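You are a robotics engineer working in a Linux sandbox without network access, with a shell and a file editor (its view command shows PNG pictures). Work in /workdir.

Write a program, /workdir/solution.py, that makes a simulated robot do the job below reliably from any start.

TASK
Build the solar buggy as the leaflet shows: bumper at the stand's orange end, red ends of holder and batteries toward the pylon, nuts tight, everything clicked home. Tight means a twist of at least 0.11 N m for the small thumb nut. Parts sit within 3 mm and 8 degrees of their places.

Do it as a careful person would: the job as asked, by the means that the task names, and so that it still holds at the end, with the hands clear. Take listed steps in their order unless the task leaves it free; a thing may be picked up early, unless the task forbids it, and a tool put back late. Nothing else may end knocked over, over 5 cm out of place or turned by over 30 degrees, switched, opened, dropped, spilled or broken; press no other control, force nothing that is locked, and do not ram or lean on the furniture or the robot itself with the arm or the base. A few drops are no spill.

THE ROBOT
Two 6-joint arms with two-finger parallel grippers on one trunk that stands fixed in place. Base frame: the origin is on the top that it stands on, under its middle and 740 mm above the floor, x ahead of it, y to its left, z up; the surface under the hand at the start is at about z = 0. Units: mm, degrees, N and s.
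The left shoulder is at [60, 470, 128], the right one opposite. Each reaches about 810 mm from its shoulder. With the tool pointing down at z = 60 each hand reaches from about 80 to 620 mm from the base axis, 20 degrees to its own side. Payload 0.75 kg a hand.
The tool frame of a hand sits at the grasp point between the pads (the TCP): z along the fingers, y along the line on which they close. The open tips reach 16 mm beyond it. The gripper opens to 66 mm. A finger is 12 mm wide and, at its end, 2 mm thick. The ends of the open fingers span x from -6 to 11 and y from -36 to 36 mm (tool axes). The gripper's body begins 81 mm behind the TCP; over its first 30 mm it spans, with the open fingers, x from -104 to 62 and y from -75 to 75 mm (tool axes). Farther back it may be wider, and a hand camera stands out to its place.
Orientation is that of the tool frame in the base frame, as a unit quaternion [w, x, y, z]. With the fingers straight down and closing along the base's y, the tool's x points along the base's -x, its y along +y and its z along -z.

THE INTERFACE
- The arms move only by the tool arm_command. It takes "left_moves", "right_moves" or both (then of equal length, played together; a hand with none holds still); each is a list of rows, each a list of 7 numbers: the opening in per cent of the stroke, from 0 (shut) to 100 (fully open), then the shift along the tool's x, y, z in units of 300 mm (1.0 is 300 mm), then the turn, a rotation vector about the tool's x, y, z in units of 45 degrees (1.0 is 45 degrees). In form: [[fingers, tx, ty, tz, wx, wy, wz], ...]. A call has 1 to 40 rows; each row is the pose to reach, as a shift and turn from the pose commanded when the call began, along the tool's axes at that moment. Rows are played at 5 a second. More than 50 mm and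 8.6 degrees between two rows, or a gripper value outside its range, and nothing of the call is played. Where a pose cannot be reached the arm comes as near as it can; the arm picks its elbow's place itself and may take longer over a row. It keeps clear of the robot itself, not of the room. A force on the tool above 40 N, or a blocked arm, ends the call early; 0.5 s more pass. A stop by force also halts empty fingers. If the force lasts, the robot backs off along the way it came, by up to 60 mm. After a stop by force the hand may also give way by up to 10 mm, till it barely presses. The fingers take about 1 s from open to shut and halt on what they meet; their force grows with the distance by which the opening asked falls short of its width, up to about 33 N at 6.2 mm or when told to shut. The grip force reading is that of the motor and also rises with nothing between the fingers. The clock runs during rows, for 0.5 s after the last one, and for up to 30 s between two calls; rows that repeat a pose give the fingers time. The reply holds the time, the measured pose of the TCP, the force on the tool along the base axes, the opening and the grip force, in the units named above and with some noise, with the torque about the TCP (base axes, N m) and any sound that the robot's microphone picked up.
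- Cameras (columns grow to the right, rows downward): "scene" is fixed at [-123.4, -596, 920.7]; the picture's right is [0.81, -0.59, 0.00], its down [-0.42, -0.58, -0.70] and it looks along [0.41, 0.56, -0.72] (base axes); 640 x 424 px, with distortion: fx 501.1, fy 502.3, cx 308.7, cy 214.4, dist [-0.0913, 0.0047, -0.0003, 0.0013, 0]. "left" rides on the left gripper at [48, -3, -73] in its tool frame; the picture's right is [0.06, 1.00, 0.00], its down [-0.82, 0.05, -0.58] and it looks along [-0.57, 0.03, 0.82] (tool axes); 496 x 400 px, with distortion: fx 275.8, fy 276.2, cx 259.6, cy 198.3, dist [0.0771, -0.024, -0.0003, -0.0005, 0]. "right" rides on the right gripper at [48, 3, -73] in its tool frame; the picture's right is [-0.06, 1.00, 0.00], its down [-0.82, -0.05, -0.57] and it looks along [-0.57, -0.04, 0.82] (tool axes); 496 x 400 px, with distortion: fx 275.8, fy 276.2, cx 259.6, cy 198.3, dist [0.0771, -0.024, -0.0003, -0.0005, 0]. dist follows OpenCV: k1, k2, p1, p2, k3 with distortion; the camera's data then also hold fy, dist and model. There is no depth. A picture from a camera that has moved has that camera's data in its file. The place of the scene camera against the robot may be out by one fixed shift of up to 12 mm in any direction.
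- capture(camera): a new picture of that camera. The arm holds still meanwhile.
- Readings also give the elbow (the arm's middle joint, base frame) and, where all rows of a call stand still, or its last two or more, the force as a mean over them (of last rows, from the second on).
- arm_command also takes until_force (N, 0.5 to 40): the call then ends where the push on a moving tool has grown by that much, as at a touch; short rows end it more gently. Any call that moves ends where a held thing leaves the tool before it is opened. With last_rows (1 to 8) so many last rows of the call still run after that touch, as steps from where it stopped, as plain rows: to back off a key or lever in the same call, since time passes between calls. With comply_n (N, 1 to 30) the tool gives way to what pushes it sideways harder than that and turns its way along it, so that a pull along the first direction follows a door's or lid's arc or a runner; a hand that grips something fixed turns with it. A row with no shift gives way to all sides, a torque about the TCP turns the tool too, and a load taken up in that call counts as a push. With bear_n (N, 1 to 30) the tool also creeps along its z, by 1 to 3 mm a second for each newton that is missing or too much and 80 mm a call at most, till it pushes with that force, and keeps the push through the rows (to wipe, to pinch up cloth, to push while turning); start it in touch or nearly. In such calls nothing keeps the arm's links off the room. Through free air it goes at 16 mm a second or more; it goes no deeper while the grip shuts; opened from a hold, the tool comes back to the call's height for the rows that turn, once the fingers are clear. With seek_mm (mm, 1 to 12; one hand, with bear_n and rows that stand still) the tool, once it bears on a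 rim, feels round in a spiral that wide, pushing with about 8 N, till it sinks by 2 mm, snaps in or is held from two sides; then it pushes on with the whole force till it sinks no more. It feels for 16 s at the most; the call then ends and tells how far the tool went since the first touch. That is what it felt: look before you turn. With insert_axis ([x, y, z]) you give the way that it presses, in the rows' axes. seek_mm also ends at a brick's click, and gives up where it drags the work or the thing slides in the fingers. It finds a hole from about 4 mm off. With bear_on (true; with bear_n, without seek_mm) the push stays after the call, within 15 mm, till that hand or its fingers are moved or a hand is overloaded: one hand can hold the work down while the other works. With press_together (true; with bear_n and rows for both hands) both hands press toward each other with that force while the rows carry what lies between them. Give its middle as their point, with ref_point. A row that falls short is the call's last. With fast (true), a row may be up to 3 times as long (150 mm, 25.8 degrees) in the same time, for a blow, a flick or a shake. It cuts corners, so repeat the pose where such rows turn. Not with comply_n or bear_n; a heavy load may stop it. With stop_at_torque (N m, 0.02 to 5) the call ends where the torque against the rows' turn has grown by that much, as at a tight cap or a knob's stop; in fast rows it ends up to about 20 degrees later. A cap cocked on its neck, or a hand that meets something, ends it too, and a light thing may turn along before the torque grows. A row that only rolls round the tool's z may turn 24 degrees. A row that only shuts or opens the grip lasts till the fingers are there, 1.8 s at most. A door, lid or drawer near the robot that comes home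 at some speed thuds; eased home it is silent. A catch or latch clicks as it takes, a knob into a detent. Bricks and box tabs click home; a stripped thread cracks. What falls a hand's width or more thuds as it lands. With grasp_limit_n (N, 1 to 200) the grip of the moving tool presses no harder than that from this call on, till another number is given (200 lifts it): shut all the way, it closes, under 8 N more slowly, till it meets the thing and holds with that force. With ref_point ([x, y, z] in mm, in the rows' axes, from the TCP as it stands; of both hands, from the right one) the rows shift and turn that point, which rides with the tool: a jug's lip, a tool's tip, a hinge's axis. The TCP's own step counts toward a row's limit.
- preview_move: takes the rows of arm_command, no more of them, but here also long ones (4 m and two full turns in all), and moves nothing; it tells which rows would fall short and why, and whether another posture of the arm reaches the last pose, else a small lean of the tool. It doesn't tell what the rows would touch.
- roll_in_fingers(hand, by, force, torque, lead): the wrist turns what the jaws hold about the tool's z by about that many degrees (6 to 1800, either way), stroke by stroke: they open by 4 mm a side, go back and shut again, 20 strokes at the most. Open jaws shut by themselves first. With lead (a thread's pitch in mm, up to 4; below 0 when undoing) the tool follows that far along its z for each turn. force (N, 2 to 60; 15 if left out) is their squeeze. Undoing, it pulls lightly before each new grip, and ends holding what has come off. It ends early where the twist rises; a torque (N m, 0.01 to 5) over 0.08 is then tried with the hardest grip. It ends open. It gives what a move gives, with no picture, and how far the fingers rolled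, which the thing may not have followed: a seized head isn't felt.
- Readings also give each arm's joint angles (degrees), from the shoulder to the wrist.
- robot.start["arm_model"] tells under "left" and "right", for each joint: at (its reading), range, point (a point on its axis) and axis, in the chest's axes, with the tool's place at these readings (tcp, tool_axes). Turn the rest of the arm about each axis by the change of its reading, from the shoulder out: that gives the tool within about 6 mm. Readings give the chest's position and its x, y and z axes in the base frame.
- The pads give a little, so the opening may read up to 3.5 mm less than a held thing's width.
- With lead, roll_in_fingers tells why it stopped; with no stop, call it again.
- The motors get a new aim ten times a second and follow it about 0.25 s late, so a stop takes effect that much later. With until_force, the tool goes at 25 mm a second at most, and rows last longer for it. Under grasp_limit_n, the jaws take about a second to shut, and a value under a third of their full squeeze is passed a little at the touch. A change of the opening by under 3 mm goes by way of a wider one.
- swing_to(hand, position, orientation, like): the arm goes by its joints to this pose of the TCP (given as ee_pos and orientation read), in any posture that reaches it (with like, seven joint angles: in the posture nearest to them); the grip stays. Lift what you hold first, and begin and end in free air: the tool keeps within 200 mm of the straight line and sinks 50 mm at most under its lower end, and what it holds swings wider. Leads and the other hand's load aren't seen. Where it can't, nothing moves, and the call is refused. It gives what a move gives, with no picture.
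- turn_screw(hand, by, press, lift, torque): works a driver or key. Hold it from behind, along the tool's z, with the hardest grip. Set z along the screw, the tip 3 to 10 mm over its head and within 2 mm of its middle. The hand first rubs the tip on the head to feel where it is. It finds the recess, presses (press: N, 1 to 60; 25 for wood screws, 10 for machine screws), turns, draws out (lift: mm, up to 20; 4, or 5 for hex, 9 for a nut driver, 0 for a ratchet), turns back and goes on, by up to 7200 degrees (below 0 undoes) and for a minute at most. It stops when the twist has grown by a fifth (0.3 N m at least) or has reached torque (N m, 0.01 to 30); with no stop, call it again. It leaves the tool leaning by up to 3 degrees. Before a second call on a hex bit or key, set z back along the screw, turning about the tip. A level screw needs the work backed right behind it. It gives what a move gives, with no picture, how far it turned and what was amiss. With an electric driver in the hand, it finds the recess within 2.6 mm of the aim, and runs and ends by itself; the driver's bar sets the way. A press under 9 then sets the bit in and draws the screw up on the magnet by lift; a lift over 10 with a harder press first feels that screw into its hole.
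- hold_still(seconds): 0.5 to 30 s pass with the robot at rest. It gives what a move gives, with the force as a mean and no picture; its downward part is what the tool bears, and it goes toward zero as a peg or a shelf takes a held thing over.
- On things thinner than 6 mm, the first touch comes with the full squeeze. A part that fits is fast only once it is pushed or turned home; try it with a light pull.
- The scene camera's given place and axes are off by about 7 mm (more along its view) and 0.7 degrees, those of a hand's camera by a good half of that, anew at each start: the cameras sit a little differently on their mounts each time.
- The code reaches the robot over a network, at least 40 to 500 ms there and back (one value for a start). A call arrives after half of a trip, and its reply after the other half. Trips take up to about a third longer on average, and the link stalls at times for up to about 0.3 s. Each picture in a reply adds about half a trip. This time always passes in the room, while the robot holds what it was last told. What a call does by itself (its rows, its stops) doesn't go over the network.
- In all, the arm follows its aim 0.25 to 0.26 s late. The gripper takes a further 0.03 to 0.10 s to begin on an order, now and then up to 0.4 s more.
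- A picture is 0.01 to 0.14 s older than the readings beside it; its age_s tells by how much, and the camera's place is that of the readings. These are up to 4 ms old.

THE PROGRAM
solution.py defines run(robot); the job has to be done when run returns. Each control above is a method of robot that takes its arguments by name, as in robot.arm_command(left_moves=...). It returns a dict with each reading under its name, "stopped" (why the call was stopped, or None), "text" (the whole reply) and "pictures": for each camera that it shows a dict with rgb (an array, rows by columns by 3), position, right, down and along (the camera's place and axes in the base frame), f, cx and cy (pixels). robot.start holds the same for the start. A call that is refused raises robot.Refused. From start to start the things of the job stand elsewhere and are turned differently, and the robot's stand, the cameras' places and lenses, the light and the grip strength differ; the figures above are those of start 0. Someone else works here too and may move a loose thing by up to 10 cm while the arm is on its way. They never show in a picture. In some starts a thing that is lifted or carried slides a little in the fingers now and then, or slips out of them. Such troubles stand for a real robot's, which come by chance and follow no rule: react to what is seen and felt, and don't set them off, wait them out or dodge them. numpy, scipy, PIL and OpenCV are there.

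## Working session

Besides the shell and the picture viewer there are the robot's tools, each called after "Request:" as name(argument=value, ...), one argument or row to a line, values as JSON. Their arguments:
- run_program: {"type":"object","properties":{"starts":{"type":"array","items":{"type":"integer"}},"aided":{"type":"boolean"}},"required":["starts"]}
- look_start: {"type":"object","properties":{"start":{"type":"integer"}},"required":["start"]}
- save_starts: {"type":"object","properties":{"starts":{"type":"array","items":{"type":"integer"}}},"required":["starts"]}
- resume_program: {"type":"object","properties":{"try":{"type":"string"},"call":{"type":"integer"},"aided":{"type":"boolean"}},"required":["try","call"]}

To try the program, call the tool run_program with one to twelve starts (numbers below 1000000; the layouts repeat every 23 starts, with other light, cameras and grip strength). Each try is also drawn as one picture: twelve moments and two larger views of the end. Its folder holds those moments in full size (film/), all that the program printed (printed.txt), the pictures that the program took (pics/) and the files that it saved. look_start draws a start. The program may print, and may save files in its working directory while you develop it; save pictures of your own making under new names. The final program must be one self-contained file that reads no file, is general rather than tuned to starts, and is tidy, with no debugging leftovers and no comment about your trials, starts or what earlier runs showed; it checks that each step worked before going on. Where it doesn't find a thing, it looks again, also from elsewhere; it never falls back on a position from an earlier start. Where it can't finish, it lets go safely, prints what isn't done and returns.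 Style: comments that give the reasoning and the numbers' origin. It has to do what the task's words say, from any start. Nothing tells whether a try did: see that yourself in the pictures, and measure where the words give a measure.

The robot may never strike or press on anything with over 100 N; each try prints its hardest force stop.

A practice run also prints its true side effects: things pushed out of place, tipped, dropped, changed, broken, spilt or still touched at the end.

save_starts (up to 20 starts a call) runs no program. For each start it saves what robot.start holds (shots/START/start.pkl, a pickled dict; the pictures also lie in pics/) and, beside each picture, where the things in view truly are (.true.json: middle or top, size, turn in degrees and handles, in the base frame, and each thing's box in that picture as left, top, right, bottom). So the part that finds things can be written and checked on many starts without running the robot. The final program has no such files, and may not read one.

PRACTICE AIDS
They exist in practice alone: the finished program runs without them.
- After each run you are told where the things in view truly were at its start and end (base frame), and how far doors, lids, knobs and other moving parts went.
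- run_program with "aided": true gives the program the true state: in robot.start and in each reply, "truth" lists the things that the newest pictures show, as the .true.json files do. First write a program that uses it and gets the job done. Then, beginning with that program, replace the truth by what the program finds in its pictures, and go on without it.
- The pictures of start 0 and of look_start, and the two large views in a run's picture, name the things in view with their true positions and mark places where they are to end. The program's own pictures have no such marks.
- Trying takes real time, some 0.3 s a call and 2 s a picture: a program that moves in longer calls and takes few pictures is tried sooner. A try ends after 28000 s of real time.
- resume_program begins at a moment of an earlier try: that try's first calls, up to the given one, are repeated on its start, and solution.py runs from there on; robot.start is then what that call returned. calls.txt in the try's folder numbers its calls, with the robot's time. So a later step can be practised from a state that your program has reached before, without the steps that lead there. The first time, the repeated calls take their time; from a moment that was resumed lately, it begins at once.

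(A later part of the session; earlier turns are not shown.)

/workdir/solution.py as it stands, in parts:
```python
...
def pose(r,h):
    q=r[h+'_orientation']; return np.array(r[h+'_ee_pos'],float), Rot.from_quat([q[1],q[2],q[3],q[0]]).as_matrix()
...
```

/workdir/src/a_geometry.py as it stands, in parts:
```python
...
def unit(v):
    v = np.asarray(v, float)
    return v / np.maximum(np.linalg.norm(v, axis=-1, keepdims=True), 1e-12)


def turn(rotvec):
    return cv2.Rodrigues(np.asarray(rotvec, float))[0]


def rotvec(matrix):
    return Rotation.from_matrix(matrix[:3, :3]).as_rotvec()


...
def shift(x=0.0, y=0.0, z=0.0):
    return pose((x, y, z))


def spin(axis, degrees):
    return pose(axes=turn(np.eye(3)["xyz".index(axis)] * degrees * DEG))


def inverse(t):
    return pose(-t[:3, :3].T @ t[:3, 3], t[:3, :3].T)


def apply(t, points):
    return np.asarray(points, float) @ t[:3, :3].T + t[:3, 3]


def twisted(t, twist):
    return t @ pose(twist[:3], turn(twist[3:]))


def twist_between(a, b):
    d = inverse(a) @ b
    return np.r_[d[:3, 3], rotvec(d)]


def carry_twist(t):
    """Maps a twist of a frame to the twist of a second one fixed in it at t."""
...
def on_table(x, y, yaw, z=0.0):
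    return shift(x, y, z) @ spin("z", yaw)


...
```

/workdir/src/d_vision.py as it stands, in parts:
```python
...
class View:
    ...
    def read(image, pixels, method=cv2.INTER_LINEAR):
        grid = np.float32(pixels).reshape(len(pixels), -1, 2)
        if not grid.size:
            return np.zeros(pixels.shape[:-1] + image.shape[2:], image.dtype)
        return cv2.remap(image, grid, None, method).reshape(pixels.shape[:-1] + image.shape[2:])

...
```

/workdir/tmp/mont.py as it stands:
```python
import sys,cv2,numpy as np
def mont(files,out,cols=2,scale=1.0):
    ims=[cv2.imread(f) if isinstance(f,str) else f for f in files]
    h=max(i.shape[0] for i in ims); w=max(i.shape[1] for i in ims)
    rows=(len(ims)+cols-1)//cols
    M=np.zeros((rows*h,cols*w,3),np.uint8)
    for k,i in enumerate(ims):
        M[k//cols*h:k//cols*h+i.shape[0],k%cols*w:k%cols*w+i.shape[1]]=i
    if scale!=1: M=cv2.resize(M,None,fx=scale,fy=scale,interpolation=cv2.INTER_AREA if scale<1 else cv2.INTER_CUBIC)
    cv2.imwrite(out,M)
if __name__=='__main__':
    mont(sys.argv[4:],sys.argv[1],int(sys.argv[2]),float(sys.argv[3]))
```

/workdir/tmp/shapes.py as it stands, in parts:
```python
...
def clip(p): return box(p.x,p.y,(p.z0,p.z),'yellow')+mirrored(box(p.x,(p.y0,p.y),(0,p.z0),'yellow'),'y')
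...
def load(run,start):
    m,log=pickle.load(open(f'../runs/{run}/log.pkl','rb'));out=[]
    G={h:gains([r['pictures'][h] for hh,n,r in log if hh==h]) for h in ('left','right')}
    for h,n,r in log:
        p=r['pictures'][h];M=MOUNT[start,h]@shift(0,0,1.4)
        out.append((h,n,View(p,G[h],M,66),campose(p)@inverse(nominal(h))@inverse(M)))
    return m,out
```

```bash
cd /workdir/src; cat > e_arm.py <<'E'


# ---------------------------------------------------------------------- arms

JOINTS = [0, 1, 3, 4, 5, 6]  # the third of the seven listed joints is rigid
DOWN = spin("y", 180)
STROKE = 66.0


class Trouble(Exception):
    """A step went wrong in a way that a fresh attempt may cure."""


class Arm:
    """Moves one arm to true poses, making up for its encoder offsets and its friction."""

    # What the cameras calibrate: six joint zeros, then twists of the foot and of the tool.
    ERROR_SIZES = np.r_[np.array([1.2, 1.0, 1.0, 3.0, 2.0, 3.0]) * DEG,
                        2.0, 2.0, 2.0, np.array([0.3, 0.3, 0.1]) * DEG,
                        0.7, 0.7, 1.0, np.array([0.25, 0.25, 0.3]) * DEG]

    def __init__(self, robot, name):
        self.robot, self.name = robot, name
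        self.side = 1 if name == "left" else -1
        start, model = robot.start, robot.start["arm_model"][name]
        chest = pose(start["chest position"], np.array(start["chest axes"]).T)
        self.zero = np.array(model["at"])[JOINTS] * DEG
        self.limits = np.array(model["range"])[JOINTS] * DEG
        self.points = apply(chest, np.array(model["point"])[JOINTS])
        self.axes = unit(np.array(model["axis"])[JOINTS] @ chest[:3, :3].T)
        self.home = chest @ pose(model["tcp"], Rotation.from_matrix(np.array(model["tool_axes"]).T).as_matrix())
        self.foot = pose(self.points[1])
        self.errors = np.zeros(18)
        self.opening = STROKE
        self.friction = np.ones(6)
        self.slack = np.zeros(6)
        self.take(start)

    def chain(self, q):
        """Pose of the tool as the motors see it, and its twist per radian of each joint."""
        t, points, axes = np.eye(4), [], []
        for point, axis, angle in zip(self.points, self.axes, q - self.zero):
            points.append(apply(t, point))
            axes.append(t[:3, :3] @ axis)
            r = turn(axis * angle)
            t = t @ pose(point - r @ point, r)
        t = t @ self.home
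        return t, np.vstack([(np.cross(axes, t[:3, 3] - points) @ t[:3, :3]).T, (axes @ t[:3, :3]).T])

    def _invert(self, target, q):
        for _ in range(40):
            t, rows = self.chain(q)
            step = np.linalg.lstsq(rows, twist_between(t, target), rcond=None)[0]
            q = q + step * min(1.0, 0.5 / (np.abs(step).max() + 1e-12))
            if np.abs(step).max() < 1e-4:
                return q
        return None

    def _foot_error(self):
        return twisted(self.foot, self.errors[6:12]) @ inverse(self.foot)

    def tool(self, q=None):
        """The true pose of the tool."""
        q = self.q if q is None else q
        return twisted(self._foot_error() @ self.chain(q + self.errors[:6])[0], self.errors[12:])

    def error_rows(self, q):
        """Twist of the tool per calibration number."""
        t, rows = self.chain(q + self.errors[:6])
        return np.hstack([rows, carry_twist(inverse(self.foot) @ t), np.eye(6)])

    def solve(self, target, near=None):
        """Joint readings that truly give this pose, or None. Without near: elbow up, wrist unflipped."""
        wanted = inverse(self._foot_error()) @ target @ inverse(twisted(np.eye(4), self.errors[12:]))
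        if near is None:
            wrist = apply(wanted @ inverse(self.home), self.points[4]) - self.points[1]
            if not 170 < np.linalg.norm(wrist) < 606:
                return None
            near = self.zero.copy()
            was = self.points[4] - self.points[1]
            near[0] += self.axes[0, 2] * (math.atan2(wrist[1], wrist[0]) - math.atan2(was[1], was[0]))
            near[1:] = np.array([15, 85, 0, 80, 0]) * DEG
            t, rows = self.chain(near)
            across = t[:3, :3].T @ wanted[:3, 1]
            near[5] = rows[5, 5] * math.atan2(-across[0], across[1])
            q = self._invert(wanted, near)
            if q is not None:
                q[5] = (q[5] + math.pi) % (2 * math.pi) - math.pi
        else:
            q = self._invert(wanted, near + self.errors[:6])
        return None if q is None else q - self.errors[:6]

    def margin(self, q):
        """Degrees to the nearest joint limit; the elbow counts as limited where the arm is nearly straight."""
        if q is None:
            return -1.0
        return min((q - self.limits[:, 0]).min(), (self.limits[:, 1] - q).min(), q[2] - 32 * DEG) / DEG - 4

    def take(self, reply):
        """Keeps the readings. The pose is finer than the joint angles, so they come from it."""
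        w, x, y, z = reply[self.name + "_orientation"]
        t = pose(reply[self.name + "_ee_pos"], Rotation.from_quat([x, y, z, w]).as_matrix())
        rough = np.array(reply[self.name + "_joint angles"])[JOINTS] * DEG
        fine = self._invert(t, rough)
        self.q = rough if fine is None or np.abs(fine - rough).max() > 2 * DEG else fine
        self.gap = reply[self.name + "_finger_gap"]
        self.force = np.array(reply[self.name + "_force"])

    def lead(self, q, slack):
        """How far each joint's command runs ahead of it; slack is +1 or -1 while it slides.

        Measured on the free arm: the shoulder's friction and sag grow with the reach."""
        reach = np.linalg.norm((self.chain(q)[0][:3, 3] - self.points[1])[:2]) / 500
        friction = np.array([0.17, 0.15 + 0.95 * reach, 0.43, 0.2, 0.25, 0.2]) * DEG * self.friction
        return np.array([0, -1.05 * reach, -0.4, 0, 0, 0]) * DEG + friction * slack, friction

    def send(self, targets, **options):
        """One call. The targets are poses relative to the commanded pose at its start."""
        rows = [[100 * self.opening / STROKE, *t[:3, 3] / 300, *rotvec(t) / (45 * DEG)] for t in targets]
        reply = self.robot.arm_command(**{self.name + "_moves": [[float(v) for v in row] for row in rows]}, **options)
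        self.take(reply)
        return reply

    def play(self, path, rest=2, **options):
        """Runs through joint positions, one a row, taking up each joint's slack where it turns round."""
        path = list(path) + [path[-1]] * rest
        while True:
            before, start_slack = self.q, self.slack
            command = self.q + self.lead(self.q, self.slack)[0]
            base, last, slack, targets = inverse(self.chain(command)[0]), self.q, self.slack, [np.eye(4)]
            while path and len(targets) <= 36:
                q = path.pop(0)
                turned = np.abs(q - last) > 0.04 * DEG
                slack, last = np.where(turned, np.sign(q - last), slack), np.where(turned, q, last)
                command = q + self.lead(q, slack)[0]
                step = twist_between(targets[-1], base @ self.chain(command)[0])
                # A row may span 50 mm and 8.6 degrees.
                parts = 1 + int(max(np.linalg.norm(step[:3]) / 48, np.linalg.norm(step[3:]) / (8.4 * DEG)))
                targets += [twisted(targets[-1], step * (k + 1) / parts) for k in range(parts)]
            reply = self.send(targets[1:41], **options)
            self._watch_slack(before, start_slack, command, reply["stopped"], not path)
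            if reply["stopped"] or not path:
                return reply

    def _watch_slack(self, before, start_slack, command, stopped, settled):
        moved_by = self.q - before
        middle, friction = self.lead(self.q, 0)
        inside = (command - self.q - middle) / friction
        if stopped:
            self.slack = np.where(np.abs(moved_by) > 0.2 * DEG, np.sign(moved_by), start_slack)
            return
        self.slack = np.clip(inside, -1, 1)
        slid = (np.abs(moved_by) > 0.2 * DEG) & (moved_by * inside > 0)
        self.slack[slid] = np.sign(moved_by[slid])

    def glide(self, q, **options):
        """To a joint position, easing in and out so that the soft joints don't overshoot."""
        marks = [self.chain(self.q + (q - self.q) * k / 4)[0] for k in range(5)]
        steps = np.array([twist_between(a, b) for a, b in zip(marks, marks[1:])])
        length = max(np.linalg.norm(steps[:, :3], axis=1).sum() / 40, np.linalg.norm(steps[:, 3:], axis=1).sum() / (7.5 * DEG))
        return self.play([self.q + (q - self.q) * share for share in eased(length)], **options)

    def line(self, target, speed=20.0, **options):
        """Straight to a true pose, at up to speed mm a row."""
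        here = self.tool()
        whole = twist_between(here, target)
        path = [self.q]
        for share in eased(max(np.linalg.norm(whole[:3]) / speed, np.linalg.norm(whole[3:]) / (6 * DEG))):
            path.append(self.solve(twisted(here, whole * share), path[-1]))
            if self.margin(path[-1]) < min(-3.0, self.margin(self.q) - 0.5) or path[-1] is None:
                raise Trouble("a straight move leaves the %s arm's reach" % self.name)
        return self.play(path[1:], **options)

    def settle(self, target, within=0.3, height_within=1.5, tries=5):
        """Corrects the pose until the readings agree with it."""
        for _ in range(tries):
            here = self.tool()
            off = target[:3, 3] - here[:3, 3]
            if (np.linalg.norm(off[:2]) < within and abs(off[2]) < height_within
                    and np.linalg.norm(twist_between(here, target)[3:]) < max(0.5, within) * DEG):
                return
            self.line(target, 4.0, rest=3)

    def grip(self, opening, **options):
        self.opening = float(np.clip(opening, 0, STROKE))
        return self.send([np.eye(4)] * 3, **options)


def eased(length):
    """Shares of a way that is so many full rows long, with slower rows at both ends."""
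    count = math.ceil(length + 2)
    speeds = np.minimum(np.minimum(np.arange(1, count + 1) / 2, np.arange(count, 0, -1) / 3), 1)
    return np.cumsum(speeds) / speeds.sum()
E
cd ..; cat > build.py <<'E'
import glob,sys
main=sys.argv[1] if len(sys.argv)>1 else 'src/z_run.py'
open('solution.py','w').write(''.join(open(f).read() for f in sorted(glob.glob('src/[a-y]_*.py')))+open(main).read())
compile(open('solution.py').read(),'s','exec')
E
mkdir -p exp; cat > exp/survey.py <<'E'

import pickle,time
def run(robot):
    np.set_printoptions(precision=2,suppress=True,linewidth=200)
    t0=time.time()
    arms=[Arm(robot,n) for n in ('left','right')];log=[];err=[]
    def go(a,x,y,z,yaw,tilt=0):
        q=a.solve(on_table(x,a.side*y,a.side*yaw,z)@spin('y',tilt)@DOWN)
        assert a.margin(q)>0,(x,y,z,yaw,tilt)
        r=a.glide(q)
        if r['stopped']:print(r['stopped'])
    for a in arms:
        a.take(robot.hold_still(seconds=0.5)); go(a,260,340,240,0)
    for a in arms:
        a.take(robot.hold_still(seconds=0.5))
        for v in ((260,400,240,0,5),(130,210,250,0,5),(270,200,250,0,5),(400,230,250,0,5),(490,330,240,0,-8),(420,380,240,70,0),(420,300,230,-80,5),(380,150,210,-90,5),(230,170,230,-90,5),(300,90,190,-150,0),(260,340,240,0,0)):
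            go(a,*v)
            if v[0]!=260 or v[1]!=340: log.append((a.name,a.q.copy(),robot.capture(camera=a.name)['pictures'][a.name]))
    a=arms[1];rng=np.random.default_rng(0)
    go(a,330,60,130,0)
    for k in range(6):
        T=shift(*(np.array([330,-60,130])+rng.uniform(-1,1,3)*[2,2,3]*(1 if k else 0)))@DOWN
        for i in range(3):
            a.line(T,4.0,rest=3); err.append((k,i,(a.tool()[:3,3]-T[:3,3]),np.degrees(a.q-a.solve(T,a.q)),a.slack.copy()))
    pickle.dump(({k:v for k,v in robot.start.items() if k!='pictures'},log,err),open('log.pkl','wb'))
    print('t',round(time.time()-t0))
E
python3 build.py exp/survey.py; cd tmp; cat > fake.py <<'E'
from core import *
class Fake:
    def __init__(s,k): s.start=pickle.load(open(f'{os.path.dirname(os.path.abspath(__file__))}/../shots/{k}/start.pkl','rb')) if isinstance(k,int) else k
E
python3 - <<'E'
from fake import *
for n in ('left','right'):
  a=Arm(Fake(0),n)
  for x,y,z,yaw,tilt in ((260,400,240,0,5),(130,210,250,0,5),(270,200,250,0,5),(400,230,250,0,5),(490,330,240,0,-8),(420,380,240,70,0),(420,300,230,-80,5),(380,150,210,-90,5),(230,170,230,-90,5),(300,90,190,-150,0),(260,340,240,0,0)):
    t=time.time();q=a.solve(on_table(x,a.side*y,a.side*yaw,z)@spin('y',tilt)@DOWN);print(q/DEG,round(a.margin(q)),round(time.time()-t,4))
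E
```

```text
[ 17.89 -24.71 112.12   1.56  97.38  17.99] 25 0.0012
[ 71.43 -15.94 102.86   4.8   94.67  71.72] 27 0.001
[49.91 -1.1  87.31  3.89 97.03 50.24] 25 0.001
[ 33.9   14.78  66.39   2.88 103.    34.41] 19 0.0009
[19.22 13.42 70.5  -2.61 88.56 19.07] 33 0.0009
[14.05  2.26 85.01  0.04 92.73 84.02] 29 0.0009
[ 27.31   9.61  77.51  -4.04  95.93 -53.04] 26 0.0009
[ 46.55  21.66  63.74  -3.51  98.25 -43.88] 24 0.0009
[ 61.86   0.13  89.67  -2.39  94.65 -28.28] 27 0.0009
[ 57.76  18.05  72.93  -0.05  89.02 -92.28] 33 0.0009
[ 33.06 -22.76 110.47   0.02  92.33  33.03] 30 0.0011
[ 17.8  -24.72 112.13   1.55  97.4   17.9 ] 25 0.0012
[ 71.41 -16.   102.91   4.8   94.69  71.7 ] 27 0.0009
[49.88 -1.16 87.37  3.88 97.03 50.2 ] 25 0.0009
[ 33.86  14.74  66.45   2.88 102.99  34.37] 19 0.0009
[19.17 13.4  70.53 -2.61 88.56 19.02] 33 0.0009
[14.    2.25 85.02  0.04 92.74 83.96] 29 0.0009
[ 27.26   9.59  77.54  -4.04  95.92 -53.09] 26 0.0009
[ 46.52  21.6   63.83  -3.51  98.23 -43.92] 24 0.0009
[ 61.83   0.07  89.73  -2.39  94.65 -28.31] 27 0.0009
[ 57.73  17.99  73.02  -0.05  89.   -92.31] 33 0.0009
[ 32.99 -22.8  110.48   0.02  92.36  32.95] 30 0.0011
```

```bash
cd /workdir && ls && ls src exp tmp runs && wc -l src/*.py
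```

```text
build.py
exp
pics
runs
shots
solution.py
src
start0
tmp
exp:
survey.py

runs:
002_start6
003_start0
004_start0
005_start0
006_start0
006_start6
007_start0
007_start3
007_start9

src:
a_geometry.py
b_solids.py
d_vision.py
e_arm.py

tmp:
ba0.pkl
ba6.pkl
cam.py
core.py
fake.py
fing.py
fing2.py
kin.py
m.png
m1.png
m2.png
mont.py
mounts.pkl
obs.pkl
par.pkl
s1.py
s2.py
s3.py
s4.py
s5.py
s6.py
s7.py
shapes.py
show.py
   84 src/a_geometry.py
  143 src/b_solids.py
  218 src/d_vision.py
  193 src/e_arm.py
  638 total
```

```bash
cd /workdir && cat src/a_geometry.py src/b_solids.py
```

```text
import itertools
import math

import cv2
import numpy as np
from scipy.spatial.transform import Rotation

# ------------------------------------------------------------------ geometry
# A pose is a 4 x 4 matrix in mm. A twist is (shift in mm, rotation vector in
# radians), both along the axes of the pose that it changes.

DEG = math.pi / 180


def unit(v):
    v = np.asarray(v, float)
    return v / np.maximum(np.linalg.norm(v, axis=-1, keepdims=True), 1e-12)


def turn(rotvec):
    return cv2.Rodrigues(np.asarray(rotvec, float))[0]


def rotvec(matrix):
    return Rotation.from_matrix(matrix[:3, :3]).as_rotvec()


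def pose(position=(0, 0, 0), axes=None):
    out = np.eye(4)
    out[:3, 3] = position
    if axes is not None:
        out[:3, :3] = axes
    return out


def shift(x=0.0, y=0.0, z=0.0):
    return pose((x, y, z))


def spin(axis, degrees):
    return pose(axes=turn(np.eye(3)["xyz".index(axis)] * degrees * DEG))


def inverse(t):
    return pose(-t[:3, :3].T @ t[:3, 3], t[:3, :3].T)


def apply(t, points):
    return np.asarray(points, float) @ t[:3, :3].T + t[:3, 3]


def twisted(t, twist):
    return t @ pose(twist[:3], turn(twist[3:]))


def twist_between(a, b):
    d = inverse(a) @ b
    return np.r_[d[:3, 3], rotvec(d)]


def carry_twist(t):
    """Maps a twist of a frame to the twist of a second one fixed in it at t."""
    r, (x, y, z) = t[:3, :3].T, t[:3, 3]
    out = np.zeros((6, 6))
    out[:3, :3] = out[3:, 3:] = r
    out[:3, 3:] = -r @ np.array([[0, -z, y], [z, 0, -x], [-y, x, 0]])
    return out


def spread(mm, degrees):
    """Covariance of a twist from its standard deviations."""
    return np.diag(np.r_[np.ones(3) * mm, np.ones(3) * degrees * DEG] ** 2)


def heading(t):
    return math.degrees(math.atan2(t[1, 0], t[0, 0]))


def on_table(x, y, yaw, z=0.0):
    return shift(x, y, z) @ spin("z", yaw)


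def angle_between(a, b):
    return math.degrees(math.acos(np.clip(unit(a) @ unit(b), -1, 1)))


# -------------------------------------------------------------------- solids
# Every thing is a union of boxes and cylinders. A piece is (round?, pose of
# its middle, half sizes, paint); a cylinder's axis is its own z.

# Paints as (red, green, blue), white balanced, with the table at 170.
PAINTS = {
    "table": (170, 170, 170), "teal": (52, 125, 125), "orange": (205, 115, 55),
    "blue": (70, 110, 190), "yellow": (205, 170, 45), "pink": (195, 115, 145),
    "purple": (105, 60, 145), "green": (60, 145, 80), "red": (190, 60, 60),
    "black": (62, 62, 66), "hole": (25, 25, 25), "white": (195, 195, 195),
    "steel": (150, 150, 152), "slate": (105, 115, 130), "wood": (200, 175, 130),
    "cell": (75, 90, 120), "grey": (125, 125, 130), "brass": (150, 125, 75),
}
PAINT_INDEX = {name: k for k, name in enumerate(PAINTS)}
# Brightness and two colour differences: linear, so that blur leaves edges in place.
TO_FEATURES = np.array([[1 / 3, 1 / 3, 1 / 3], [0.7, -0.7, 0], [0.4, 0.4, -0.8]], np.float32)
PAINT_FEATURES = np.array(list(PAINTS.values()), np.float32) @ TO_FEATURES.T


def box(x, y, z, paint, frame=np.eye(4)):
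    """Each of x, y, z is a range, or a number for a range symmetric about 0."""
    ends = np.array([(-v, v) if np.isscalar(v) else sorted(v) for v in (x, y, z)], float)
    return [(False, frame @ pose(ends.mean(1)), (ends[:, 1] - ends[:, 0]) / 2, paint)]


def rod(axis, through, span, radius, paint):
    """A cylinder along x, y or z; through gives its place on the other two axes."""
    low, high = (-span, span) if np.isscalar(span) else sorted(span)
    middle = np.insert(np.array(through, float), "xyz".index(axis), (low + high) / 2)
    lay = {"x": spin("y", 90), "y": spin("x", -90), "z": np.eye(4)}[axis]
    return [(True, pose(middle) @ lay, np.array([radius, radius, (high - low) / 2]), paint)]


def bore(x, y, z, radius):
    """A hole shows as a dark disc on the face that it opens in."""
    return rod("z", (x, y), (z - 0.02, z + 0.02), radius, "hole")


def moved(pieces, t):
    return [(is_round, t @ frame, half, paint) for is_round, frame, half, paint in pieces]


def mirrored(pieces, axes):
    """The pieces together with their mirror images across the named axes."""
    for axis in axes:
        flip = np.diag([-1.0 if name == axis else 1.0 for name in "xyzw"])
        pieces = pieces + [(r, flip @ frame @ np.diag([-1.0, 1, 1, 1]), half, paint)
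                           for r, frame, half, paint in pieces]
    return pieces


class Solid:
    def __init__(self, pieces):
        self.round = np.array([p[0] for p in pieces])
        self.frames = np.array([p[1] for p in pieces])
        self.halves = np.array([p[2] for p in pieces])
        self.paints = np.array([PAINT_INDEX[p[3]] for p in pieces])
        signs = np.array(list(itertools.product((-1, 1), repeat=3)))
        self.corners = np.concatenate([apply(f, signs * h) for f, h in zip(self.frames, self.halves)])
        self.low, self.high = self.corners.min(0), self.corners.max(0)
        self.middle = (self.low + self.high) / 2
        self.radius = np.linalg.norm(self.high - self.low) / 2
        self._fixed_edges = {}

    @staticmethod
    def _line(a, b, step):
        count = max(1, round(np.linalg.norm(b - a) / (3 * step)))
        along = (np.arange(3 * count) + 0.5) / (3 * count)
        return a + along[:, None] * (b - a), np.tile(unit(b - a), (3 * count, 1))

    def edges(self, eye, step):
        """Points about a step apart on all edges, in runs of three, and their tangents."""
        if step not in self._fixed_edges:
            found = []
            for is_round, frame, half in zip(self.round, self.frames, self.halves):
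                if is_round:
                    count = 3 * max(6, round(2 * math.pi * half[0] / (3 * step)))
                    a = np.arange(count) * 2 * math.pi / count
                    tangent = np.c_[-np.sin(a), np.cos(a), 0 * a] @ frame[:3, :3].T
                    for z in (-half[2], half[2])[bool(half[2] < 0.1):]:
                        rim = np.c_[half[0] * np.cos(a), half[0] * np.sin(a), 0 * a + z]
                        found.append((apply(frame, rim), tangent))
                    continue
                for k, u, v in itertools.product(range(3), (-1, 1), (-1, 1)):
                    thin = half[(k + 1) % 3] < 0.1 and u < 0 or half[(k + 2) % 3] < 0.1 and v < 0
                    if half[k] > 0.7 * step and not thin:
                        ends = [np.roll([s, u, v], k) * half for s in (-1, 1)]
                        found.append(self._line(*apply(frame, ends), step))
            self._fixed_edges[step] = [tuple(np.concatenate(v) for v in zip(*found))] if found else []
        found = list(self._fixed_edges[step])
        for frame, half in zip(self.frames[self.round], self.halves[self.round]):
            x, y, _ = apply(inverse(frame), eye)
            if half[2] > 0.7 * step and math.hypot(x, y) > half[0]:
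                for side in (-1, 1):
                    a = math.atan2(y, x) + side * math.acos(half[0] / math.hypot(x, y))
                    ends = [(half[0] * math.cos(a), half[0] * math.sin(a), s * half[2]) for s in (-1, 1)]
                    found.append(self._line(*apply(frame, ends), step))
        return [np.concatenate(v) for v in zip(*found)]

    def cast(self, eye, rays):
        """First hit of unit rays from the eye: distance (inf for none), paint and normal."""
        depth = np.full(len(rays), np.inf)
        paint, normal = np.zeros(len(rays), int), np.zeros((len(rays), 3))
        to_middle = self.frames[:, :3, 3] - eye
        reach = (to_middle ** 2).sum(1) - (self.halves ** 2).sum(1)
        along = rays @ to_middle.T
        ray, piece = np.nonzero(along * np.abs(along) >= reach - 1e6 * (reach < 0))
        if not len(ray):
            return depth, paint, normal
        axes, half, is_round = self.frames[piece, :3, :3], self.halves[piece], self.round[piece]
        o = -np.einsum("mij,mi->mj", self.frames[:, :3, :3], to_middle)[piece]
        d = np.einsum("nij,ni->nj", axes, rays[ray])
        d[np.abs(d) < 1e-9] = 1e-9
        near, far = (-o - half * np.sign(d)) / d, (-o + half * np.sign(d)) / d
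        a, b = (d[:, :2] ** 2).sum(1), (o[:, :2] * d[:, :2]).sum(1)
        square = b * b - a * ((o[:, :2] ** 2).sum(1) - half[:, 0] ** 2)
        root = np.sqrt(np.maximum(square, 0))
        near[is_round, :2] = ((-b - root) / a)[is_round, None]
        far[is_round, :2] = ((-b + root) / a)[is_round, None]
        enter = near.max(1)
        hits = np.flatnonzero((enter < far.min(1)) & (enter > 0))
        hits = hits[np.argsort(-enter[hits])]
        first = np.full(len(rays), -1)
        first[ray[hits]] = hits
        seen = first >= 0
        k = first[seen]
        face = near[k].argmax(1)
        local = -np.eye(3)[face] * np.sign(d[k])
        wall = is_round[k] & (face < 2)
        local[wall] = unit((o[k] + d[k] * enter[k, None])[wall] * [1, 1, 0])
        depth[seen], paint[seen] = enter[k], self.paints[piece[k]]
        normal[seen] = np.einsum("nij,nj->ni", axes[k], local)
        return depth, paint, normal

    def distance(self, points):
        """How far each point lies outside (negative: inside)."""
        local = np.einsum("mij,nmi->nmj", self.frames[:, :3, :3], points[:, None] - self.frames[:, :3, 3])
        over = np.abs(local) - self.halves
        over[:, self.round, 0] = np.hypot(*local[:, self.round, :2].transpose(2, 0, 1)) - self.halves[self.round, 0]
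        over[:, self.round, 1] = -1e3
        return (np.linalg.norm(np.maximum(over, 0), axis=2) + np.minimum(over.max(2), 0)).min(1)
```

```bash
cd /workdir && cat src/d_vision.py
```

```text
# -------------------------------------------------------------------- vision
# A thing is located by laying the edges of its solid on the edges in a hand
# camera's picture. All results are relative to that camera, so they don't
# suffer from the arm's own errors.


def finger_corners(gap, side):
    """A finger is a wedge; rows of FINGER give (z, x from, x to, thickness) in the tool frame."""
    return np.array([(x, side * (gap / 2 + y), z) for z, x0, x1, thick in FINGER
                     for x in (x0, x1) for y in (0, thick)])


class View:
    """One picture, white balanced, with the fingers masked out."""

    def __init__(self, picture, gains, tool_in_camera, gap):
        self.focal = np.array([picture["f"], picture.get("fy", picture["f"])])
        self.centre = np.array([picture["cx"], picture["cy"]])
        self.lens = np.array(picture.get("dist", [0] * 5), float)
        rgb = picture["rgb"].astype(np.float32) * np.float32(gains)
        self.free = np.ones(rgb.shape[:2], np.uint8)
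        for side in (-1, 1):
            corners = self.pixels(apply(tool_in_camera, finger_corners(gap, side)))
            cv2.fillConvexPoly(self.free, cv2.convexHull(corners.round().astype(np.int32)), 0)
        self.free = cv2.erode(self.free, np.ones((7, 7), np.uint8), borderValue=0)
        features = rgb @ TO_FEATURES.T
        few = features[::4, ::4][self.free[::4, ::4] > 0]
        grey = np.hypot(few[:, 1], few[:, 2]) < 0.1 * few[:, 0]
        level = np.percentile(few[grey, 0] if grey.sum() > 100 else few[:, 0], 75)
        self.features = features * np.float32(PAINTS["table"][0] / level)
        self._slopes = {}

    def pixels(self, points):
        flat = points[..., :2] / np.maximum(points[..., 2:], 1.0)
        x, y = flat[..., 0], flat[..., 1]
        k1, k2, p1, p2, _ = self.lens
        r2 = np.minimum(x * x + y * y, 2.0)
        bent = flat * (1 + k1 * r2 + k2 * r2 * r2)[..., None]
        bent += np.stack([2 * p1 * x * y + p2 * (r2 + 2 * x * x), p1 * (r2 + 2 * y * y) + 2 * p2 * x * y], -1)
        return bent * self.focal + self.centre

    def rays(self, pixels):
        flat = (np.reshape(pixels, (-1, 1, 2)) - self.centre) / self.focal
        flat = cv2.undistortPoints(flat.astype(float), np.eye(3), self.lens)[:, 0]
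        return unit(np.c_[flat, np.ones(len(flat))])

    @staticmethod
    def read(image, pixels, method=cv2.INTER_LINEAR):
        grid = np.float32(pixels).reshape(len(pixels), -1, 2)
        if not grid.size:
            return np.zeros(pixels.shape[:-1] + image.shape[2:], image.dtype)
        return cv2.remap(image, grid, None, method).reshape(pixels.shape[:-1] + image.shape[2:])

    def is_free(self, pixels):
        return self.read(self.free, pixels, cv2.INTER_NEAREST) > 0

    def slopes(self, blur):
        """Gradients of the features to the right and downward, per pixel."""
        if blur not in self._slopes:
            smooth = cv2.GaussianBlur(self.features, (0, 0), blur)
            self._slopes[blur] = [cv2.Scharr(smooth, -1, *d, scale=1 / 32) * self.free[..., None]
                                  for d in ((1, 0), (0, 1))]
        return self._slopes[blur]


def cast(scene, rays):
    """First hits of the camera's rays on a list of (solid, pose in the camera)."""
    depth = np.full(len(rays), np.inf)
    paint, normal, owner = np.zeros(len(rays), int), np.zeros((len(rays), 3)), np.full(len(rays), -1)
    for k, (solid, t) in enumerate(scene):
        middle = apply(t, solid.middle)
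        near = np.flatnonzero((rays @ middle) ** 2 >= middle @ middle - solid.radius ** 2)
        if len(near):
            d, p, n = solid.cast(inverse(t)[:3, 3], rays[near] @ t[:3, :3])
            closer = d < depth[near]
            near = near[closer]
            depth[near], paint[near], normal[near], owner[near] = d[closer], p[closer], n[closer] @ t[:3, :3].T, k
    return depth, paint, normal, owner


class Outline:
    """Short runs of edge that should show in a picture, and the step in colour across each."""

    def __init__(self, view, points, tangents, contrast, t):
        self.view, self.points, self.tangents, self.contrast = view, points, tangents, contrast
        self.place(t)

    def place(self, t):
        seen = apply(t, self.points)
        self.pixels = self.view.pixels(seen)
        along = self.view.pixels(seen + 0.1 * self.tangents @ t[:3, :3].T) - self.pixels
        self.normals = unit(along[..., ::-1] * [-1, 1])

    @classmethod
    def of(cls, view, solid, t, others=(), spacing=3.0):
        eye = inverse(t)[:3, 3]
        distance = max(np.linalg.norm(solid.middle - eye) - 0.3 * solid.radius, 60)
        step = 2 ** (round(2 * math.log2(spacing * distance / view.focal[0])) / 2)
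        points, tangents = (v.reshape(-1, 3, 3) for v in solid.edges(eye, step))
        out = cls(view, points, tangents, np.zeros((len(points), 3)), t)
        sight = unit(points[:, 1] - eye)
        out.keep(view.is_free(out.pixels).all(1) & (apply(t, points[:, 1])[:, 2] > 20)
                 & (np.abs((sight * tangents[:, 1]).sum(1)) < 0.97))
        if not len(out.points):
            return out
        # Two rays just beside each run tell whether it is hidden and what lies on its sides.
        sides = out.pixels[:, 1, None] + out.normals[:, 1, None] * np.array([[-0.6], [0.6]])
        rays = view.rays(sides)
        depth, paint, normal, owner = (v.reshape(len(sides), 2, -1) for v in cast([(solid, t), *others], rays))
        own = np.linalg.norm(out.points[:, 1] - eye, axis=1)
        behind = (depth[..., 0] - own[:, None]) / (own[:, None] / view.focal[0])
        slack = 1.2 + 1.5 / np.maximum(np.abs((rays.reshape(normal.shape) * normal).sum(2)), 0.1)
        visible = (behind > -slack).all(1) & ((behind < slack) & (owner[..., 0] == 0)).any(1)
        differs = (paint[:, 0, 0] != paint[:, 1, 0]) | ((normal[:, 0] * normal[:, 1]).sum(1) < 0.8)
        out.contrast = PAINT_FEATURES[paint[:, 1, 0]] - PAINT_FEATURES[paint[:, 0, 0]]
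        out.keep(visible & (differs | (behind > slack + 4).any(1)))
        return out

    def keep(self, chosen):
        for name in ("points", "tangents", "contrast", "pixels", "normals"):
            setattr(self, name, getattr(self, name)[chosen])

    def response(self, offsets, blur):
        """How well the picture's gradient answers each run when moved by (run, offset, 2) pixels."""
        where = self.pixels[:, :, None] + offsets[:, None]
        slope = sum((self.view.read(image, where) * np.float32(self.normals[:, :, None, k, None])).mean(1)
                    for k, image in enumerate(self.view.slopes(blur)))
        colour = np.linalg.norm(self.contrast[:, 1:], axis=1)[:, None]
        hue_step = (slope[..., 1:] * self.contrast[:, None, 1:]).sum(2) / np.maximum(colour, 1)
        # Shading can turn round all but the large steps in brightness.
        light = np.where(np.abs(self.contrast[:, :1]) > 75, slope[..., 0] * np.sign(self.contrast[:, :1]),
                         np.abs(slope[..., 0]))
        coloured = hue_step + np.minimum(0.5 * np.abs(slope[..., 0]), np.maximum(hue_step, 0))
        return np.maximum(np.where(colour > 25, coloured, light), 0)

    def weights(self):
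        """Edges between different paints show in any light; creases may not."""
        return np.where(np.abs(self.contrast).max(1) > 25, 1.0, 0.45)

    def best_shift(self, reach):
        """The shift of the whole outline, in pixels, that lays it on most edges; and its score."""
        grid = np.linspace(-1, 1, 2 * max(1, math.ceil(reach / 1.7)) + 1) * reach
        offsets = np.stack(np.meshgrid(grid, grid), -1).reshape(-1, 2)
        offsets = offsets[np.linalg.norm(offsets, axis=1) <= 1.1 * reach]
        answer = self.response(np.broadcast_to(offsets, (len(self.points),) + offsets.shape), 1.2)
        score = self.weights() @ (answer / (answer + 3)) / self.weights().sum()
        score -= 0.02 * (offsets ** 2).sum(1) / reach ** 2
        return offsets[score.argmax()], score.max()

    def candidates(self, reach):
        """Edges found along each run's normal: offsets in pixels and strengths from 0 to 1."""
        steps = np.arange(-reach, reach + 0.1, 0.5)
        answer = self.response(self.normals[:, 1, None] * steps[:, None], 0.6)
        before, middle, after = answer[:, :-2], answer[:, 1:-1], answer[:, 2:]
        peak = (middle > before) & (middle >= after)
        offsets = steps[1:-1] + 0.25 * (before - after) / np.minimum(before - 2 * middle + after, -1e-6) * peak
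        strength = middle ** 2 / (middle ** 2 + 6) * (middle / (answer.max(1, keepdims=True) + 1e-6)) ** 0.5
        return offsets, strength * peak

    def jacobian(self, t):
        """Pixels along each run's normal per twist of the thing."""
        point = self.points[:, 1]
        seen = apply(t, point)
        scaled = self.normals[:, 1] * self.view.focal / seen[:, 2:]
        push = np.c_[scaled, -(scaled * seen[:, :2]).sum(1) / seen[:, 2]] @ t[:3, :3]
        return np.c_[push, np.cross(point, push)]


class Fit:
    """A pose in the camera, what the picture alone knows of it, and how well it fits (0 to 1)."""

    def __init__(self, t, information=np.zeros((6, 6)), quality=0.0, runs=0):
        self.pose, self.information, self.quality, self.runs = t, information, quality, runs


def align(outline, t, prior, covariance, widths):
    """Weighted least squares onto the nearest edges, with a capture width that shrinks."""
    stiffness = np.linalg.inv(covariance)
    outline.place(t)
    offsets, strength = outline.candidates(2 * widths[0] + 1)
    start = outline.pixels[:, 1], outline.normals[:, 1]
    for width in widths:
        miss = offsets - ((outline.pixels[:, 1] - start[0]) * start[1]).sum(1)[:, None]
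        near = strength * np.exp(-0.5 * (miss / width) ** 2)
        total = near.sum(1)
        weight = outline.weights() * total / (total + 0.25)
        # Errors along one edge go together, so many runs count for less than their number.
        weight /= 0.5 ** 2 * max(1.0, weight.sum() / 40)
        rows = outline.jacobian(t)
        information = rows.T * weight @ rows
        pull = rows.T @ (weight * (near * miss).sum(1) / (total + 1e-9))
        t = twisted(t, np.linalg.solve(information + stiffness, pull + stiffness @ twist_between(t, prior)))
        outline.place(t)
    quality = outline.weights() @ near.max(1) / outline.weights().sum()
    return Fit(t, information, quality, len(near))


def fit(view, solid, guess, covariance, reach=6.0, others=(), prior=None):
    """Locates a solid whose picture lies within reach pixels of the guess."""
    t, prior = guess, guess if prior is None else prior
    if reach > 2:
        outline = Outline.of(view, solid, t, others, 3.0)
        outline.keep(slice(None, None, 1 + len(outline.points) // 150))
        if len(outline.points) < 5:
            return Fit(guess)
        wanted = outline.normals[:, 1] @ outline.best_shift(reach)[0]
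        rows = outline.jacobian(t)
        t = twisted(t, np.linalg.solve(rows.T @ rows / len(rows) * 8 + np.linalg.inv(covariance),
                                       rows.T @ wanted / len(rows) * 8))
    for widths in ((2.5, 2.5, 2, 2, 1.5, 1.5), (1.3, 1.1, 1, 0.9, 0.9)):
        outline = Outline.of(view, solid, t, others, 3.0 if widths[0] > 2 else 2.0)
        if len(outline.points) < 5:
            return Fit(guess)
        found = align(outline, t, prior, covariance, widths)
        t = found.pose
    return found
```

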